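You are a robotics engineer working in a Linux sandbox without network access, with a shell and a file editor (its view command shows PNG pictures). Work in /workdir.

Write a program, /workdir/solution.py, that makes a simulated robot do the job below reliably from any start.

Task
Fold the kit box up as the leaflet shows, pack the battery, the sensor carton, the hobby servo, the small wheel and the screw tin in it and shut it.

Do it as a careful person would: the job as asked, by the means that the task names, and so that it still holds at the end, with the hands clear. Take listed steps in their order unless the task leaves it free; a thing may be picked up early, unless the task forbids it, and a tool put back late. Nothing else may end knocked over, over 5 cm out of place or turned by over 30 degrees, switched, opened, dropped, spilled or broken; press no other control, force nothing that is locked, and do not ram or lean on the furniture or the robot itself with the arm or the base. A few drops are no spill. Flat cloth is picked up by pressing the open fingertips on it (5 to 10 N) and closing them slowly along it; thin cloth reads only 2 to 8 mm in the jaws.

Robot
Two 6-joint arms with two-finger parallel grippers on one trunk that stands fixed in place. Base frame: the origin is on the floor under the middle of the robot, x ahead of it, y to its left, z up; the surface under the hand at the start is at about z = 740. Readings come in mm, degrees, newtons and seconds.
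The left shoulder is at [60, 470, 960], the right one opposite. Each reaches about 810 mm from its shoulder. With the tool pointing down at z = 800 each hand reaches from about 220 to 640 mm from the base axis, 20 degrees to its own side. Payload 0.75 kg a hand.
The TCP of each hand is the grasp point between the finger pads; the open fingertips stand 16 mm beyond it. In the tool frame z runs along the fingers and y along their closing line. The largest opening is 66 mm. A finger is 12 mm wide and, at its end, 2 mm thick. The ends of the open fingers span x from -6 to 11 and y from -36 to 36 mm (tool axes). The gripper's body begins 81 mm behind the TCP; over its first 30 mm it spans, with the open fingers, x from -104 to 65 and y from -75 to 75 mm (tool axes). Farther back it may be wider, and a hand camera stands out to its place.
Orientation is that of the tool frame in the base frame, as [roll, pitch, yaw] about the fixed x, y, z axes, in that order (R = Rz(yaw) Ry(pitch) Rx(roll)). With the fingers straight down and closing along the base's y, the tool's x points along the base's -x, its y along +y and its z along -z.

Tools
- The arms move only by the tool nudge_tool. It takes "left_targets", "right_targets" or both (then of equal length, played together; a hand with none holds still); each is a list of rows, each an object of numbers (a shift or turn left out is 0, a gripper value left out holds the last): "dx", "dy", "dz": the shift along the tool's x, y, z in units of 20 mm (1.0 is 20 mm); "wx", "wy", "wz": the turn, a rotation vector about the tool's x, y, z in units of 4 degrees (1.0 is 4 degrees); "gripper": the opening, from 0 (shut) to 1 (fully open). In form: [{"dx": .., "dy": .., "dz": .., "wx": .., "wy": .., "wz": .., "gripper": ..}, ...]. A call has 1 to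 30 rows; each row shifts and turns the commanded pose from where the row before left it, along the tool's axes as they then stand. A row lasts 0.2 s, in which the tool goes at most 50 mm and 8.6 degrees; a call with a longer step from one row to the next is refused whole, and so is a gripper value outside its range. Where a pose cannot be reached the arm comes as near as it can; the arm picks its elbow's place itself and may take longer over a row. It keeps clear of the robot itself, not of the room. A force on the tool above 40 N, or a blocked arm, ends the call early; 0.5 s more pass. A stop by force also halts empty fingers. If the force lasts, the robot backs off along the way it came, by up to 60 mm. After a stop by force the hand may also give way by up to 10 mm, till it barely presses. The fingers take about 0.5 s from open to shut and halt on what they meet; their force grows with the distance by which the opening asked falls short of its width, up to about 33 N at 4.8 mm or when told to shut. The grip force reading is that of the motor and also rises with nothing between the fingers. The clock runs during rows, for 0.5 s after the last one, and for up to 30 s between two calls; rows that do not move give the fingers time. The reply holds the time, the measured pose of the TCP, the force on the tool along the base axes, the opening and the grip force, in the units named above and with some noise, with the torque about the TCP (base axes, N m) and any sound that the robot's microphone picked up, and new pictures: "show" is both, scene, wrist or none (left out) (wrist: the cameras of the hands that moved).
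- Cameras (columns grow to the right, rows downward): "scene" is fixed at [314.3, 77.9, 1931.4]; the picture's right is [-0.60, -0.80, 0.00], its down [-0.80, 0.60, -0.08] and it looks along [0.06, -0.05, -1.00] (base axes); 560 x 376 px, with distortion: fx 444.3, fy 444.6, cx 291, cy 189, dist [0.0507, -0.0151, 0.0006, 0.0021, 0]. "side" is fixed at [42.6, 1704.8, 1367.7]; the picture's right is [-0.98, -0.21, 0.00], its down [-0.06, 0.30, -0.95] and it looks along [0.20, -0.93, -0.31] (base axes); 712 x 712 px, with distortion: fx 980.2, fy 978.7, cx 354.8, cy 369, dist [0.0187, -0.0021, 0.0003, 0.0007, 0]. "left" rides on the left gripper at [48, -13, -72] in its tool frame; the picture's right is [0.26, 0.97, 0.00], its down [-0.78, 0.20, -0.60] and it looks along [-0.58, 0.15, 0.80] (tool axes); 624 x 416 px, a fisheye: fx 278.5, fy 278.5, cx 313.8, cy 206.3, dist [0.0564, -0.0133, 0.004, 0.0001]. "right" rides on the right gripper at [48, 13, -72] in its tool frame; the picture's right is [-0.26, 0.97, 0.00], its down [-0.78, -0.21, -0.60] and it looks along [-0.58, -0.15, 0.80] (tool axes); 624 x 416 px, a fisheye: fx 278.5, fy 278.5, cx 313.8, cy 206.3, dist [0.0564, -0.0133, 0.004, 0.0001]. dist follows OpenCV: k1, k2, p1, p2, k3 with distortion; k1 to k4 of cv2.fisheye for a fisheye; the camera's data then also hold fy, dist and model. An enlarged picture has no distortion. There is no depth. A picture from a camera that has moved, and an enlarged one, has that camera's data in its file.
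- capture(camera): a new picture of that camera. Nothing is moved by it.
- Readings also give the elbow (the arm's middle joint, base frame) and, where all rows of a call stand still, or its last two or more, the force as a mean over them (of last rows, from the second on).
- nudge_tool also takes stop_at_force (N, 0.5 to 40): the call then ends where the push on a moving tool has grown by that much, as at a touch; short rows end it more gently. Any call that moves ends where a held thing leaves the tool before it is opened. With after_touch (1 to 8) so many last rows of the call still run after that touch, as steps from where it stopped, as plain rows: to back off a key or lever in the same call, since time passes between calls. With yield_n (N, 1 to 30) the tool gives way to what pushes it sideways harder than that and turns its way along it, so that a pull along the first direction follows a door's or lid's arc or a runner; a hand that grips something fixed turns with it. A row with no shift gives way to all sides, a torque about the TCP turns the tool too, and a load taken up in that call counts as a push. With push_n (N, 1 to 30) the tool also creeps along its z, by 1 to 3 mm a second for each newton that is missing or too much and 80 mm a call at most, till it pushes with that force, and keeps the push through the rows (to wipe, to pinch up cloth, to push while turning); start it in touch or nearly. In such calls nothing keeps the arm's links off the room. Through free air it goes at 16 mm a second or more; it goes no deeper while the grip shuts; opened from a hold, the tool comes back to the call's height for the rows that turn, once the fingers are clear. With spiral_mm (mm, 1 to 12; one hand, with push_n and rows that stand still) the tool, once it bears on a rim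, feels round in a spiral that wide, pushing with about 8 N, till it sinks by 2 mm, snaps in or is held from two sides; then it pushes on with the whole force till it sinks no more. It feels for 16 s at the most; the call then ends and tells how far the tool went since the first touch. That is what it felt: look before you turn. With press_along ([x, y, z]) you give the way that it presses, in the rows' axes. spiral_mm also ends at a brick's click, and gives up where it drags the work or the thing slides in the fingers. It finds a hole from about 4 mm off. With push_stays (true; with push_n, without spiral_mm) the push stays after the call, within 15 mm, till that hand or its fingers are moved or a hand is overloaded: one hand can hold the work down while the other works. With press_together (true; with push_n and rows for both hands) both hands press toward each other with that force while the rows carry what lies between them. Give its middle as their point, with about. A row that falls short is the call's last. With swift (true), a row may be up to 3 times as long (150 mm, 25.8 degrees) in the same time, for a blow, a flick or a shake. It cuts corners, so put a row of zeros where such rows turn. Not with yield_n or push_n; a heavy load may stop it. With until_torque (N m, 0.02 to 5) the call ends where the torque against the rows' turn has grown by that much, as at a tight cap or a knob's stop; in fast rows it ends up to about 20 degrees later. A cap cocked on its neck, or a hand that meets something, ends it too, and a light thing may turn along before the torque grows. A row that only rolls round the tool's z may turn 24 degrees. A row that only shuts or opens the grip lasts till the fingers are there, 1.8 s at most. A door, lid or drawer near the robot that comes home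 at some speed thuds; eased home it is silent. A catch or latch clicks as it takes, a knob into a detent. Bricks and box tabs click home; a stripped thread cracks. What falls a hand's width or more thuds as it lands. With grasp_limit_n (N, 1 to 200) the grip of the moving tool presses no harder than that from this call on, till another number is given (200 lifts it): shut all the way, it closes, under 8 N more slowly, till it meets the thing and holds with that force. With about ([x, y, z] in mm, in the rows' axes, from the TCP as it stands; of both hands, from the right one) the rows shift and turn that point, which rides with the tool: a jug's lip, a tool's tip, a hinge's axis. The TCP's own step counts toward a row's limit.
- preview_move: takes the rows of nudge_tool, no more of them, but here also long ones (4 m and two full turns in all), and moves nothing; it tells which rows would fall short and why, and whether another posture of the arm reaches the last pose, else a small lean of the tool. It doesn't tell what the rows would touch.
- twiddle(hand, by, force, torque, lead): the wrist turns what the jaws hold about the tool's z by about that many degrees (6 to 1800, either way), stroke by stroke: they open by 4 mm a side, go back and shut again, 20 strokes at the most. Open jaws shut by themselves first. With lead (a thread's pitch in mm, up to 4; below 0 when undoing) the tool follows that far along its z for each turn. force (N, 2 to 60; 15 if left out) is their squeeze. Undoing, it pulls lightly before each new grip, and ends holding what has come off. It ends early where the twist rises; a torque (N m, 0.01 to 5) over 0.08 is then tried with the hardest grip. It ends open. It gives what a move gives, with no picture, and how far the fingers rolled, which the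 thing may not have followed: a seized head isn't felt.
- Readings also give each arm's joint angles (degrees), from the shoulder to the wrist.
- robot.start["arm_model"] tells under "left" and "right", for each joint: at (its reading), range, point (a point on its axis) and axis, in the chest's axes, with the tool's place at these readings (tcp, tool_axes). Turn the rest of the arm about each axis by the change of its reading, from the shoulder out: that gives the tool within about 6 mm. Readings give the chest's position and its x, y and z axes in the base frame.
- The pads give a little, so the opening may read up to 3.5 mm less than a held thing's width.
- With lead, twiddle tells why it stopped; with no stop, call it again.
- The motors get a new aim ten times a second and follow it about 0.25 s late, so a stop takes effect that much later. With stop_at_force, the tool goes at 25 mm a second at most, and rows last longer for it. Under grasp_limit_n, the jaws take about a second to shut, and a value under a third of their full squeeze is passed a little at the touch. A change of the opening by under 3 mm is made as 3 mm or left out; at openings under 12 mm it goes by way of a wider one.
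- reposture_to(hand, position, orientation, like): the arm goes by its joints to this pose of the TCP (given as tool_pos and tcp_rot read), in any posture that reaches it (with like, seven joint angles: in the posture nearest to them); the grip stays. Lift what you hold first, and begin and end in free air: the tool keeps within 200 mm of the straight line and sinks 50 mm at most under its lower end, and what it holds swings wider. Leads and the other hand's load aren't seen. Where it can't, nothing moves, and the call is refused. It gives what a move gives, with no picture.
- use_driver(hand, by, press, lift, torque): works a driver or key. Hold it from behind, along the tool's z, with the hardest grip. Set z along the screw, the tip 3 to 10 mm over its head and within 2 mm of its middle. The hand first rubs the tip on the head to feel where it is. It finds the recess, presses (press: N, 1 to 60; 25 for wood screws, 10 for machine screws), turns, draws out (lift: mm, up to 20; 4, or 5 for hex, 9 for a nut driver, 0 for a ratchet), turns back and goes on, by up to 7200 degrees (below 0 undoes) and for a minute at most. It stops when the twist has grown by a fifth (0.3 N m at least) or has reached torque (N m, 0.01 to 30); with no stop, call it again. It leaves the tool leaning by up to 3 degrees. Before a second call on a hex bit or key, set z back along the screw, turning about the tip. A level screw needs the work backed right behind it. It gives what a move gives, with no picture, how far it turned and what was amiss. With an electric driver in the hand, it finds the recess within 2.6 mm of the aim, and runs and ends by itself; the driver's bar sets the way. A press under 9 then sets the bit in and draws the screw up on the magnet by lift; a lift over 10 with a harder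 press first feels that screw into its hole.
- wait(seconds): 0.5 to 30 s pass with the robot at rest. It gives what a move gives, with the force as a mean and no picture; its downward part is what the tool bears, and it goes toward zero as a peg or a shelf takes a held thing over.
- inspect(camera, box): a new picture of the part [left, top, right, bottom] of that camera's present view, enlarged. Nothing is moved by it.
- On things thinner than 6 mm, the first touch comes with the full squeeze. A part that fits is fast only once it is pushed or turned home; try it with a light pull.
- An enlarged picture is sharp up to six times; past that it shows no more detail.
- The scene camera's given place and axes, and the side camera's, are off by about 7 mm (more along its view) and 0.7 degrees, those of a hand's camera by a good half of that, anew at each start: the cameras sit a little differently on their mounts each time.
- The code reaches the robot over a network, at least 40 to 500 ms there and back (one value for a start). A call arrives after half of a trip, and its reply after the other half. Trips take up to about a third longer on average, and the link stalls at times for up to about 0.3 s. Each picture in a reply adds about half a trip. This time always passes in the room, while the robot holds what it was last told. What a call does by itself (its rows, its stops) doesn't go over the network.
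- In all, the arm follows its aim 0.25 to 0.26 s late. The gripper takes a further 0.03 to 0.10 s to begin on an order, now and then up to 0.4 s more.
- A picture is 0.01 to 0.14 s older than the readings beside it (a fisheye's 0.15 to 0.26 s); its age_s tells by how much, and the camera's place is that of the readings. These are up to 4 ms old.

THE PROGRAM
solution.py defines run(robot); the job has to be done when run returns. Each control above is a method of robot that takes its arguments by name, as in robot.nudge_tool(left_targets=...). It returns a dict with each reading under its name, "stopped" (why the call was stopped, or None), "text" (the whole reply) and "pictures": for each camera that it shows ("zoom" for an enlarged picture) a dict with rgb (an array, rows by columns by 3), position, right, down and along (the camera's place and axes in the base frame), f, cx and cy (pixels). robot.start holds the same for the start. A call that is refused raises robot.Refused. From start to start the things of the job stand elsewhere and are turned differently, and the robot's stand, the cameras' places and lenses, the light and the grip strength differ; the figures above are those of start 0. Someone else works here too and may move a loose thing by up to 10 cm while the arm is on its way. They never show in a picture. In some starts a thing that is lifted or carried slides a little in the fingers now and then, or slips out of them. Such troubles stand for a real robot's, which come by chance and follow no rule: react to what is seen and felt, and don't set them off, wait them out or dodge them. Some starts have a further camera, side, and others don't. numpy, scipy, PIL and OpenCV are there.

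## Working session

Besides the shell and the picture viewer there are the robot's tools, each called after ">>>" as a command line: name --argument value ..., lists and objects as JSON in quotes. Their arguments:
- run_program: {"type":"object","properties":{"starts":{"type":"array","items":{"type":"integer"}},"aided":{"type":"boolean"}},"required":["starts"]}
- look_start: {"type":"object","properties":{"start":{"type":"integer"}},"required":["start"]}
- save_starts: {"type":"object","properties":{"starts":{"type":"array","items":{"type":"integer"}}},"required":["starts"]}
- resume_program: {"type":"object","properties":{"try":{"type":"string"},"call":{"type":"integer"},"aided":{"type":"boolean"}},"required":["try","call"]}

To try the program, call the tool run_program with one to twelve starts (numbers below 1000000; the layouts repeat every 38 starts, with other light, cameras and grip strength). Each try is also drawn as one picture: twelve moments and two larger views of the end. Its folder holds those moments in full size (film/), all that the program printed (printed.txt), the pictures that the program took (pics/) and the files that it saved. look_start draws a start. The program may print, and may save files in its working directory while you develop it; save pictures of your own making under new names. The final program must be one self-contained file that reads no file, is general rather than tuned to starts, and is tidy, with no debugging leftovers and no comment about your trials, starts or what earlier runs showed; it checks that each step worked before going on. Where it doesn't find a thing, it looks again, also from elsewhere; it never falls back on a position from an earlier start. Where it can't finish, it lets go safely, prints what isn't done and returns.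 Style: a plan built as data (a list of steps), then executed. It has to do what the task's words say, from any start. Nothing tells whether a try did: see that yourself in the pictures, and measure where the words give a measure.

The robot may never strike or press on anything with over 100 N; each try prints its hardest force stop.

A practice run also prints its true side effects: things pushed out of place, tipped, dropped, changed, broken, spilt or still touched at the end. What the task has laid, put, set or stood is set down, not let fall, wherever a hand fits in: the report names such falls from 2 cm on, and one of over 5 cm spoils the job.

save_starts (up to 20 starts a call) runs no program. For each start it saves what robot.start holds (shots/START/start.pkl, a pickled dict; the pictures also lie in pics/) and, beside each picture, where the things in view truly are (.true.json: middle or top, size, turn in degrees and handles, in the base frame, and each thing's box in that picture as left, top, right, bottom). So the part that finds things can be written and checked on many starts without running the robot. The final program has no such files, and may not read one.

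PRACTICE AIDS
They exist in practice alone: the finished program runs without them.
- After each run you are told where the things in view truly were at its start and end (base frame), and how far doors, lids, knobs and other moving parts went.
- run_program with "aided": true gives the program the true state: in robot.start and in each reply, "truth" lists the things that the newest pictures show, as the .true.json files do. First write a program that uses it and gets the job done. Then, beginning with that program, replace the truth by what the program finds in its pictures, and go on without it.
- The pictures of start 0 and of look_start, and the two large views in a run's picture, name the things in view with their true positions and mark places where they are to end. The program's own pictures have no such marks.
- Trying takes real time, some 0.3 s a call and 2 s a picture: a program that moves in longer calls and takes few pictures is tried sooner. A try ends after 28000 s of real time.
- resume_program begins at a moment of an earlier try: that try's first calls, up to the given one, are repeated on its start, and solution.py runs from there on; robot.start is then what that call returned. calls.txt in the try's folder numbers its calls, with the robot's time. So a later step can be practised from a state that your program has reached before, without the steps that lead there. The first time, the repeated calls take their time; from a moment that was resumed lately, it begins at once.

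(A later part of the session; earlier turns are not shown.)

```bash
cd /workdir && cut -c1-170 runs/061_start1/out.txt | head -70
```

```text
54 == 4 fold up the far side t=169
55  look l [378.4  53.8 177.2] err [-2.6  2.8 -0.8] share 0.85/2 s57 Ls=1(0) | Rs=94 Rbe=-40
56    miss [ 2.6  2.7 -1.2] l [-99 -69 106] F[2 0 0] w66 | r [35 50  3] F[ 1  3 24] w0
57    miss [ 1.1 -1.2  0.8] l [-115  -52    4] F[ 0 -2 24] w66 | r [34 50  3] F[ 2  3 24] w0
58    miss [ 5.5 -2.3 -2.6] l [-101  -53   18] F[-6  2 18] w46 | r [35 50  3] F[ 3  0 24] w0
60  look l [378.   54.3 177.7] err [-3.   3.3 -0.3] share 0.89/2 s71 Ls=4(2) | Rs=94 Rbe=-40 Ls=2
RESULT (10, 4, 29, 1, -50) landed -9.6 3.6 top (array([-9.6,  4.5]), 46.2, 0.0) rest 4 moved [-0.4  0.5  0.5]
63  look l [377.4  54.6 177.6] err [-3.6  3.6 -0.4] share 0.89/2 s70 Ls=4(2) | Rs=94 Rbe=-40 Ls=2
64    miss [ 1.4 -1.   0.1] l [-115  -51    3] F[ 2 -1 25] w66 | r [34 51  3] F[ 2 -2 22] w0
65    miss [-3.6 -6.4 -1.1] l [-110  -57   19] F[-11   6  11] w52 | r [35 50  3] F[ 0 -2 25] w0
67  look l [374.3  56.5 179.4] err [-3.7  3.5 -0.6] share 0.88/2 s68 Ls=16(15) | Rs=94 Rbe=-40 Ls=15
RESULT (12, 0, 27, 1, -50) landed -9.9 3.1 top (array([-3.1,  4.2]), 52.5, 6.7) rest 16 moved [-3.   1.9  1.7]
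70  look l [373.8  56.4 179.5] err [-4.2  3.4 -0.5] share 0.87/2 s72 Ls=9(7) | Rs=94 Rbe=-40 Ls=7
71    miss [ 0.6 -1.9 -0.3] l [-116  -52    3] F[ 0 -2 30] w66 | r [33 51  3] F[-2 -5 20] w0
72    miss [-2.  -7.1 -1.2] l [-108  -57   19] F[-13   5  15] w53 | r [35 50  3] F[ 3 -1 25] w0
74  look l [371.4  57.9 180.9] err [-3.6  3.9 -1.1] share 0.84/2 s68 Ls=21(20) | front=1 Rs=94 Rbe=-40 Ls=20
RESULT (12, 3, 31, 1, -50) landed -9.1 2.6 top (array([-5.1,  4. ]), 52.8, 10.2) rest 21 moved [-2.4  1.5  1.4]
77  look l [370.4  58.3 181. ] err [-4.6  4.3 -1. ] share 0.87/2 s71 Ls=11(8) | front=1 Rs=94 Rfe=-40 Rbe=-40 Ls=8 Lbe=1
78    miss [ 0.2 -1.5 -0.2] l [-116  -52    3] F[ 3 -3 32] w66 | r [33 51  3] F[ 1 -4 19] w0
79    miss [-1.4 -3.7  0.2] l [-107  -54   20] F[-12   4  15] w58 | r [33 51  3] F[ 2 -1 25] w0
81  look l [370.7  58.7 181.2] err [-3.3  3.7 -0.8] share 0.84/2 s68 Ls=23(20) | front=1 Rs=94 Rfe=-40 Rbe=-40 Ls=20 Lbe=1
RESULT (10, 4, 29, 0, -50) landed -8.6 2.7 top (array([-8. ,  3.9]), 57.8, 7.9) rest 23 moved [0.2 0.4 0.2]
84  look l [370.8  55.2 181.3] err [-3.2  0.2 -0.7] share 0.89/2 s74 Ls=10(8) | front=1 Rs=94 Rbe=-40 Ls=8 Lbe=1
85    miss [ 0.4 -1.8 -0.1] l [-116  -52    3] F[ 1 -2 26] w66 | r [33 48  3] F[ 1 -5 20] w0
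86    miss [-2.5 -3.7 -0.1] l [-109  -54   20] F[-9  4 14] w57 | r [34 48  3] F[ 2 -1 25] w0
88  look l [370.3  58.4 181.2] err [-3.7  3.4 -0.8] share 0.84/2 s68 Ls=22(20) | front=1 Rs=94 Rfe=-40 Rbe=-40 Ls=20 Lbe=1
RESULT (9, 2, 29, 1, -50) landed -8.9 2.8 top (array([-6.6,  3.9]), 57.1, 6.5) rest 22 moved [-0.5  3.2 -0.1]
91  look l [369.5  57.  181.7] err [-3.5  2.  -1.3] share 0.90/2 s71 Ls=10(8) | front=1 Rs=94 Rfe=-40 Rbe=-40 Ls=8 Lbe=1
92    miss [-0.2 -0.5  0.1] l [-116  -51    3] F[ 0 -1 30] w66 | r [33 49  3] F[ 0 -4 20] w0
93    miss [-5.  -7.3 -1.5] l [-111  -58   18] F[-9  5 16] w49 | r [34 48  4] F[-1 -3 25] w0
95  look l [366.4  60.3 183.4] err [-3.6  3.3 -0.6] share 0.88/2 s68 Ls=17(15) | front=1 Rs=93 Rfe=-40 Rbe=-40 Ls=15 Lbe=1
RESULT (14, 0, 32, 1, -50) landed -8.3 3.0 top (array([-0.9,  4.5]), 49.2, 14.5) rest 17 moved [-3.1  3.3  1.7]
98   peek trouble front=1 Rs=93 Rbe=-40 Ls=2 Lbe=1
100 DONE t=318
```

```bash
cd /workdir && ls src dev && wc -l src/*.py dev/*.py && ls runs | tail -20
```

```text
dev:
build.sh
e1.py
e10.py
e11.py
e12.py
e13.py
e14.py
e15.py
e16.py
e17.py
e18.py
e19.py
e2.py
e20.py
e21.py
e22.py
e23.py
e24.py
e25.py
e26.py
e27.py
e28.py
e29.py
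e3.py
e30.py
e31.py
e32.py
e33.py
e34.py
e35.py
e36.py
e37.py
e4.py
e5.py
e6.py
e7.py
e8.py
e9.py
fake.py
fakeall.sh
fold1.py
fold2.py
fold3.py
fold4.py
fold5.py
harness.py
job0.py
lib0.py
mont.py
off.py
show.sh
util.py
vis0.py
x1.py

src:
a_geom.py
b_arm.py
c_cam.py
d_box.py
e_track.py
f_items.py
g_paths.py
h_job.py
    54 src/a_geom.py
   261 src/b_arm.py
   176 src/c_cam.py
   203 src/d_box.py
   122 src/e_track.py
    84 src/f_items.py
   277 src/g_paths.py
   625 src/h_job.py
    21 dev/e1.py
    14 dev/e10.py
    14 dev/e11.py
    19 dev/e12.py
    13 dev/e13.py
    18 dev/e14.py
    18 dev/e15.py
    15 dev/e16.py
    16 dev/e17.py
     9 dev/e18.py
    15 dev/e19.py
    13 dev/e2.py
    13 dev/e20.py
    16 dev/e21.py
    23 dev/e22.py
    21 dev/e23.py
    11 dev/e24.py
    28 dev/e25.py
    24 dev/e26.py
    11 dev/e27.py
    20 dev/e28.py
    18 dev/e29.py
    18 dev/e3.py
    11 dev/e30.py
     9 dev/e31.py
    17 dev/e32.py
    17 dev/e33.py
    16 dev/e34.py
    17 dev/e35.py
    15 dev/e36.py
    28 dev/e37.py
    50 dev/e4.py
    18 dev/e5.py
    20 dev/e6.py
    19 dev/e7.py
    22 dev/e8.py
    25 dev/e9.py
    68 dev/fake.py
    51 dev/fold1.py
   114 dev/fold2.py
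    36 dev/fold3.py
    59 dev/fold4.py
    10 dev/fold5.py
   143 dev/harness.py
    29 dev/job0.py
    57 dev/lib0.py
    15 dev/mont.py
    31 dev/off.py
    14 dev/util.py
    68 dev/vis0.py
    30 dev/x1.py
  3199 total
053_start0
054_start1
054_start16
054_start21
054_start29
054_start32
054_start37
054_start7
054_start9
055_start0
055_start1
055_start5
056_start1
056_start16
056_start5
057_start1
058_start1
059_start1
060_start1
061_start1
```

```bash
cd /workdir && cat src/g_paths.py
```

```text
# ---------------------------------------------------------------- paths that fold card
# A crease keeps about 0.6 of the angle at which it was held, so each is bent well past its goal.

LID = LID_END - END - WALL
HIGH = 55.0                                    # height of the folded walls
KEEPS = .6


def polar(r, angle):
    return r * vec(cosd(angle), sind(angle))


def lean(box, toward, angle, camera):
    """Tool axes of a hand that leans toward one side of the box with its camera on another."""
    return box.R @ aim(-Z * cosd(angle) - vec(*toward, 0) * sind(angle), vec(*camera, 0))


def finger_reach(R, sign, toward, height=None):
    """How far a finger stands out from its tip's inner edge in a direction: at the tip, or at a height over it."""
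    edges = np.array([(x, sign * y, 0) for x in (4.9, -4.9) for y in (0, 2.5)]) @ R.T
    if height is not None:
        slopes = np.array([(x, sign * y, -1) for x in (.21, -.35) for y in (.09, .42)]) @ R.T
        edges = edges + slopes * ((height - edges[:, 2]) / slopes[:, 2])[:, None]
    return (edges @ toward).max()


def touching(p, R, force=0, **options):
    """The way at which the lowest corner of the shut fingertips lies on a level face at p."""
    return Way(p + R[:, 0] * 4.85 * np.clip(R[2, 0] / .2, -1, 1), R, 0, -Z * force, **options)


def moment(length, angle, rest=0):
    """What a crease of this length takes to bend, N mm."""
    return length * max(1.05, .67 + .0065 * angle) * np.clip((angle - rest) / (10 + .7 * rest), 0, 1)


class Cut:
    """The upright plane across a crease that lies on the table; u points outward, the fingers close along it."""

    def __init__(self, box, at, out, camera, pitch=0):
        self.origin, self.u, self.camera = box.point(*at, 0), box.R @ vec(*out, 0), box.R @ vec(*camera, 0)
        self.upright = aim(-Z * cosd(pitch) - self.camera * sind(pitch), self.camera)
        self.corner = 4.85 * np.tan(np.radians(pitch))

    def v(self, u, z):
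        return self.u * u + Z * z

    def R(self, tilt):
        return rot(np.cross(Z, self.u) * tilt) @ self.upright

    def way(self, u, z, tilt, half, push=(0, 0), **options):
        """The hand leans outward by tilt; the point (u, z) lies outward of the fingertips' middle by half."""
        R = self.R(tilt)
        p = self.origin + self.v(u - half * cosd(tilt), z + half * sind(tilt)) - R[:, 2] * self.corner
        return Way(p, R, push=self.v(*push), **options)

    def finger(self, arm, side):
        """Where the outer (1) or the inner (-1) fingertip is, as (u, z)."""
        p, R = arm.pose()
        p = p + R[:, 1] * np.sign(R[:, 1] @ self.u) * side * arm.width / 2 + R[:, 2] * self.corner - self.origin
        return vec(p @ self.u, p[2])

    def bent(self, arm):
        """The angle of a panel that lies against the outer finger."""
        u, z = self.finger(arm, 1) + (1.5, -CARD / 2)
        return np.degrees(np.arctan2(z, u) + np.arcsin(CARD / 2 / np.hypot(u, z)))


def pinch_ways(cut, width, rest, turn, landed=8.5):
    """One fingertip pins the card inside the crease, the other grips the panel's cut edge and swings it up."""
    inside, rise, wide = 8.5, width * sind(rest), min(OPENING, width + 15)

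    def at(z, tilt, opening, force=0, **options):
        return cut.way(-inside, z + 2.5 * sind(max(tilt, 0)), -tilt, -opening / 2, (0, -force), **options)

    def span(tilt):
        return landed * cosd(tilt) + np.sqrt(width ** 2 - (rise + landed * sind(tilt)) ** 2)

    land = [at(12 + rise, -2, wide, grip=wide), at(5, -2, wide, step=4), at(CARD, -2, wide, 24, step=1)]
    swing = [at(CARD, -2, span(0), 27, grip=span(0) - 13, step=3, dwell=4), at(CARD, 4, span(4) - 1, 27, step=6),
             at(CARD, turn, span(turn) - 3, 25, step=10, dwell=6),
             at(CARD + 2, turn * .8, wide, grip=wide, step=5), at(10, turn / 2, wide, step=8), at(45, 0, wide)]
    return land, swing


def bend_ways(cut, width, length, rest, most, press):
    """The outer finger pushes a raised panel over by its edge, then by its face; and the way back."""
    def way(q, push=(0, 0), **options):
        return cut.way(*q, 4, OPENING / 2, push, **options)

    def at(angle, depth, share=1., down=0., extra=0., **options):
        under, M = vec(0, CARD / 2) + polar(CARD / 2, angle - 90), moment(length, angle, rest)
        if angle <= 90:
            inward = max(M / width, np.interp(angle, (35, 60), (6, 0)))
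            q = under + polar(width, angle) - (0, depth)
            push = vec(-inward, max(0, M / width - inward * sind(angle)) * cosd(angle) - down)
        else:
            q = under + polar(width - depth, angle)
            push = (polar(1, angle + 90) - polar(min(.5, (angle - 90) / 100), angle)) * M / (width - depth)
        return way(q, push * share + polar(extra, angle + 90), **options)

    depth = min(14, width * sind(rest) - 1)
    u, z = polar(width, min(rest, 90)) - (0, depth)
    bend = [way((u + 7, z + depth + 15), grip=OPENING), way((u + 7, z + 3), step=10), way((u + 6, z), step=3),
            at(rest, depth, step=2.5, dwell=1)]
    for angle in np.linspace(rest, most, int((most - rest) / 7) + 2)[1:]:
        bend.append(at(angle, np.interp(angle, (55, 90), (depth, 14)),
                       down=np.interp(angle, (45, 65), (0, 4 * (depth < 13))), step=8))
    if press:
        bend.append(at(most + 1, 14, extra=press, step=.25))
    end = KEEPS * most
    back = [at(angle, 14, .8 * (angle - end) / (most - end), step=12) for angle in np.linspace(most, end, 7)[1:]]
    u = max(0, width * cosd(end)) + 10
    return bend, back + [way((u, width - 14), step=10), way((u, width + 25))]


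def square_ways(cut):
    """The outer finger nudges a wall that leans outward upright."""
    def at(u, z, force=0, **options):
        return cut.way(u, z, 4, OPENING / 2, (-force, 0), **options)
    return [at(18, 72, grip=OPENING), at(18, 38, step=12), at(-2, 38, 3, step=4, dwell=4), at(10, 38, step=4), at(12, 75)]


def ear_ways(box, side, end, rest, most=148, r=44., height=14.):
    """One finger sweeps a side wall's ear inward, low down; and the way back."""
    R = Cut(box, (0, 0), (side, 0), (0, end), 20).R(6)
    sign = np.sign(R[:, 1] @ box.R[:, 0] * side)

    def finger(p, opening, **options):
        return Way(p - R[:, 1] * sign * opening / 2, R, opening, **options)

    def at(angle, opening, share, off=0., **options):
        ahead = box.R @ vec(-side * cosd(angle), -end * sind(angle), 0)
        reach = max(finger_reach(R, sign, ahead), finger_reach(R, sign, ahead, 50 - height))
        p = box.point(side * (SIDE - r * sind(angle)), end * (EAR + r * cosd(angle)), height)
        push = ahead * share * moment(47, angle + 45) / r
        return finger(p - ahead * (reach + CARD / 2 + off), opening, push=push, **options)

    outside = box.point(side * (SIDE + 54), end * (EAR + np.interp(rest, (-62, -45), (2, 30))), height)
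    bend = [finger(outside + Z * 65, OPENING), finger(outside, OPENING),
            finger(box.point(side * (SIDE + 25), end * (EAR + 34), height), OPENING, step=10)]
    bend += [at(a, np.interp(a, (10, 70), (OPENING, 30)), 1, step=9) for a in np.linspace(0, most, 14)]
    last = KEEPS * most - 5
    back = [at(a, 30, .9 * (a - last) / (most - last), step=14) for a in np.linspace(most, last, 5)[1:]]
    clear = at(last, 30, 0, 8)
    return bend, back + [clear, Way(clear.p + Z * 60, R)]


def inner_point(front, over, r, off=0.):
    """A point on the inner wall's outer face, r from its crease; over: the sum of the two upper creases."""
    return (vec(0, CARD / 2) + polar(WALL, front) + polar(6.7, front + over / 2) + polar(r, front + over)
            + polar(CARD / 2 + off, front + over - 90))


def raise_ways(cut, rise):
    """The outer finger pushes front wall and inner wall up together by the raised far edge."""
    def at(u, z, push=(0, 0), tilt=4, **options):
        return cut.way(u, z, tilt, OPENING / 2, push, **options)

    length, depth = 109., min(12, rise - .5)
    ways = [at(length + 8, rise + 35, grip=OPENING), at(length + 8, rise - depth + 3, step=10),
            at(length + 7, rise - depth, step=3), at(length, rise - depth, (-6, 0), step=2.5, dwell=2)]
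    for angle in np.linspace(np.degrees(rise / length), 60, 8)[1:]:
        inward = np.interp(angle, (20, 50), (6, 3))
        push = -inward, (2 - inward * sind(angle)) / cosd(angle) - 2 * (angle > 35)
        q = polar(length, angle) - (0, np.interp(angle, (35, 60), (depth, 12)))
        ways.append(at(*q, push, step=5 if angle < 15 else 8))
    for front, over, tilt in ((70, 10, 6), (85, 15, 10), (88, 25, 14), (88, 40, 18)):
        past = front + over > 90
        r = 50 - 14 * past
        q = inner_point(front, over, r) - (0, 14 * (not past))
        ways.append(at(*q, polar(230 / (r + 6 + WALL * cosd(over)), front + over + 90), tilt, step=10))
    ways[-1].dwell = 8
    return ways + [at(10, 85, tilt=10, step=14), at(50, 85, step=14), at(80, 80, step=14), at(80, 130)]


def roll_ways(cut, front, over, r=36.):
    """The inner finger rolls the inner wall over the ears while the outer one backs the front wall."""
    def at(front, over, tilt, force, opening=None, off=0., **options):
        angle = front + over
        q = inner_point(front, over, r, off) if angle > 90 else inner_point(front, over, 50.1, off) - (0, 50.1 - r)
        q = q + (2.3, -1) if angle < 155 else q
        opening = opening or (2 - q[0]) / cosd(tilt)
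        return cut.way(*q, tilt, -opening / 2, polar(force, angle + 90), grip=opening, **options)

    first = at(front, over, 24, 0, OPENING, 9)
    ways = [Way(first.p + Z * 40, first.R, OPENING), first, at(front, over, 24, 1, OPENING, step=4)]
    for a, b, tilt, force, opening, step in (
            (68, over + 8, 24, 2.5, OPENING, 10), (82, 35, 24, 3.5, OPENING, 10), (88, 55, 24, 6, OPENING, 8),
            (88, 75, 24, 8, OPENING, 7), (88, 92, 24, 10, 60, 7), (89, 110, 22, 10, None, 5),
            (90, 135, 16, 8, None, 5), (90, 155, 8, 4, None, 5), (90, 170, 0, 0, None, 4)):
        if a >= front and b > over:
            ways.append(at(a, b, tilt, force, opening, step=step, dwell=2 * (b in (55, 92, 135, 170))))
    shut = at(90, 180, 0, 0, step=4, dwell=5)
    shut.grip = 0
    return ways + [shut]


def shear_ways(cut, u, z):
    """The fingers, shut on the double wall, lean inward and so draw the inner wall down."""
    return [cut.way(u, z - 2, -tilt, -(8 + 32 * sind(tilt - 5)) / 2, (0, -10), grip=0, step=4, dwell=5)
            for tilt in (6, 12, 18)]


def lid_point(back, lid, r, off=0.):
    """A point (y, z) on the lid's middle plane, r from its crease and off toward its inner side."""
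    return vec(END, CARD / 2) + polar(WALL, back) + polar(r, back + lid) + polar(off, back + lid + 90)


def loosen_ways(box, near, most=56):
    """The lid is lifted by its flap and put back, after which its edge stands clear of the table."""
    cut = Cut(box, (0, 0), (0, 1), (near, 0))

    def at(angle, **options):
        q = lid_point(angle / 2, angle / 2, LID) + polar(22, 90 + angle / 4)
        return cut.way(*q, -angle / 4, 0, **options)

    grasp = [Way(at(0).p + Z * 60, at(0).R, 54), at(0, step=10), at(0, grip=0, dwell=6)]
    lift = [at(angle, step=14) for angle in np.linspace(0, most, 6)[1:]]
    free = at(most * KEEPS, grip=60, dwell=2)
    return grasp, lift, [at(most * KEEPS, step=14), free, Way(free.p + box.R @ vec(0, 10, 70), at(0).R, step=14)]


def lid_ways(box, near, rest):
    """One finger pushes the lid up by its edge, then over by its face, while the other backs the back wall."""
    R = Cut(box, (0, 0), (0, 1), (near, 0)).R(30)
    rear = np.sign(R[:, 1] @ box.R[:, 1])

    def at(back, lid, r, opening, push=(0, 0), off=0., **options):
        ahead = box.R @ vec(0, *polar(1, max(back + lid, 85) + 90))
        if back + lid > 85:
            p = box.point(0, *lid_point(back, lid, r, -CARD / 2)) - ahead * (finger_reach(R, -rear, ahead) + off)
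        else:
            p = box.point(0, *lid_point(back, lid, LID + 1, -CARD / 2)) - Z * (LID - r)
            p = p - ahead * (finger_reach(R, -rear, ahead, LID - r) + off)
        if lid > 60:
            opening = min(opening, (END + 2.5 - box.local(p)[1]) / cosd(30))
        return Way(p + R[:, 1] * rear * opening / 2, R, opening, box.R @ vec(0, *push), **options)

    start = sum(rest)
    if start < 60:
        r = LID - min(25, lid_point(*rest, LID)[1] - 9)
        first = at(*rest, r, 0, off=32)
        over = [Way(first.p + Z * 90, R, 0), first, at(*rest, r, 0, off=16, step=6),
                at(*rest, r, 0, (-3, 0), off=5, step=3, dwell=2)]
        for angle in np.linspace(start, 90, 13)[1:]:
            push = np.interp(angle, (30, 60), (-3, -1.5)), np.interp(angle, (10, 30), (.7, 0))
            over.append(at(angle * .8, angle * .2, np.interp(angle, (60, 90), (r, 130)),
                           np.interp(angle, (40, 80), (0, OPENING)), push, max(0, 6 - angle / 4),
                           step=8 if angle < 20 else 16))
    else:
        first = at(*rest, 120, OPENING, off=30)
        over = [Way(first.p + box.R @ vec(0, 30, 50), R, OPENING), first, at(*rest, 110, OPENING, (-1, 0), step=8)]
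    over += [at(82, 20, 90, OPENING, (-2, 0), step=14), at(88, 24, 52, OPENING, (-3, -1), step=12),
             at(90, 32, 52, OPENING, (-4.5, -1), step=5, dwell=3)]
    down = [at(90, lid, r, OPENING, polar(3.8, 180 + lid) - (1, 0), step=4) for lid, r in ((45, 54), (58, 56), (71, 57))]
    return over + down[:2], down[2]


def tuck_ways(box, near, flap, lid=71, r=26.):
    """The shut fingers bend the flap in under the half-shut lid and lead it behind the front wall."""
    R = Cut(box, (0, 0), (0, -1), (near, 0)).R(27)
    inner = np.sign(R[:, 1] @ box.R[:, 1])

    def at(lid, flap, force=0., down=0., off=0., **options):
        angle = 90 + lid + flap
        ahead = box.R @ vec(0, *polar(1, angle + 90))
        p = box.point(0, *(lid_point(90, lid, LID) + polar(r, angle) + polar(CARD / 2 + off, angle - 90)))
        return Way(p - ahead * finger_reach(R, inner, ahead), R, 0, box.R @ vec(0, force, -down), **options)

    last = 183 - lid
    ways = [at(lid, flap, off=30), at(lid, flap, step=6)]
    ways += [at(lid, a, np.interp(a, (flap, last), (2, 12)), step=4) for a in np.linspace(flap, last, 5)[1:]]
    ways[-1].dwell = 4
    return ways + [at(a, 183 - a, 12, 1, step=5) for a in (76, 80.5)]
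```

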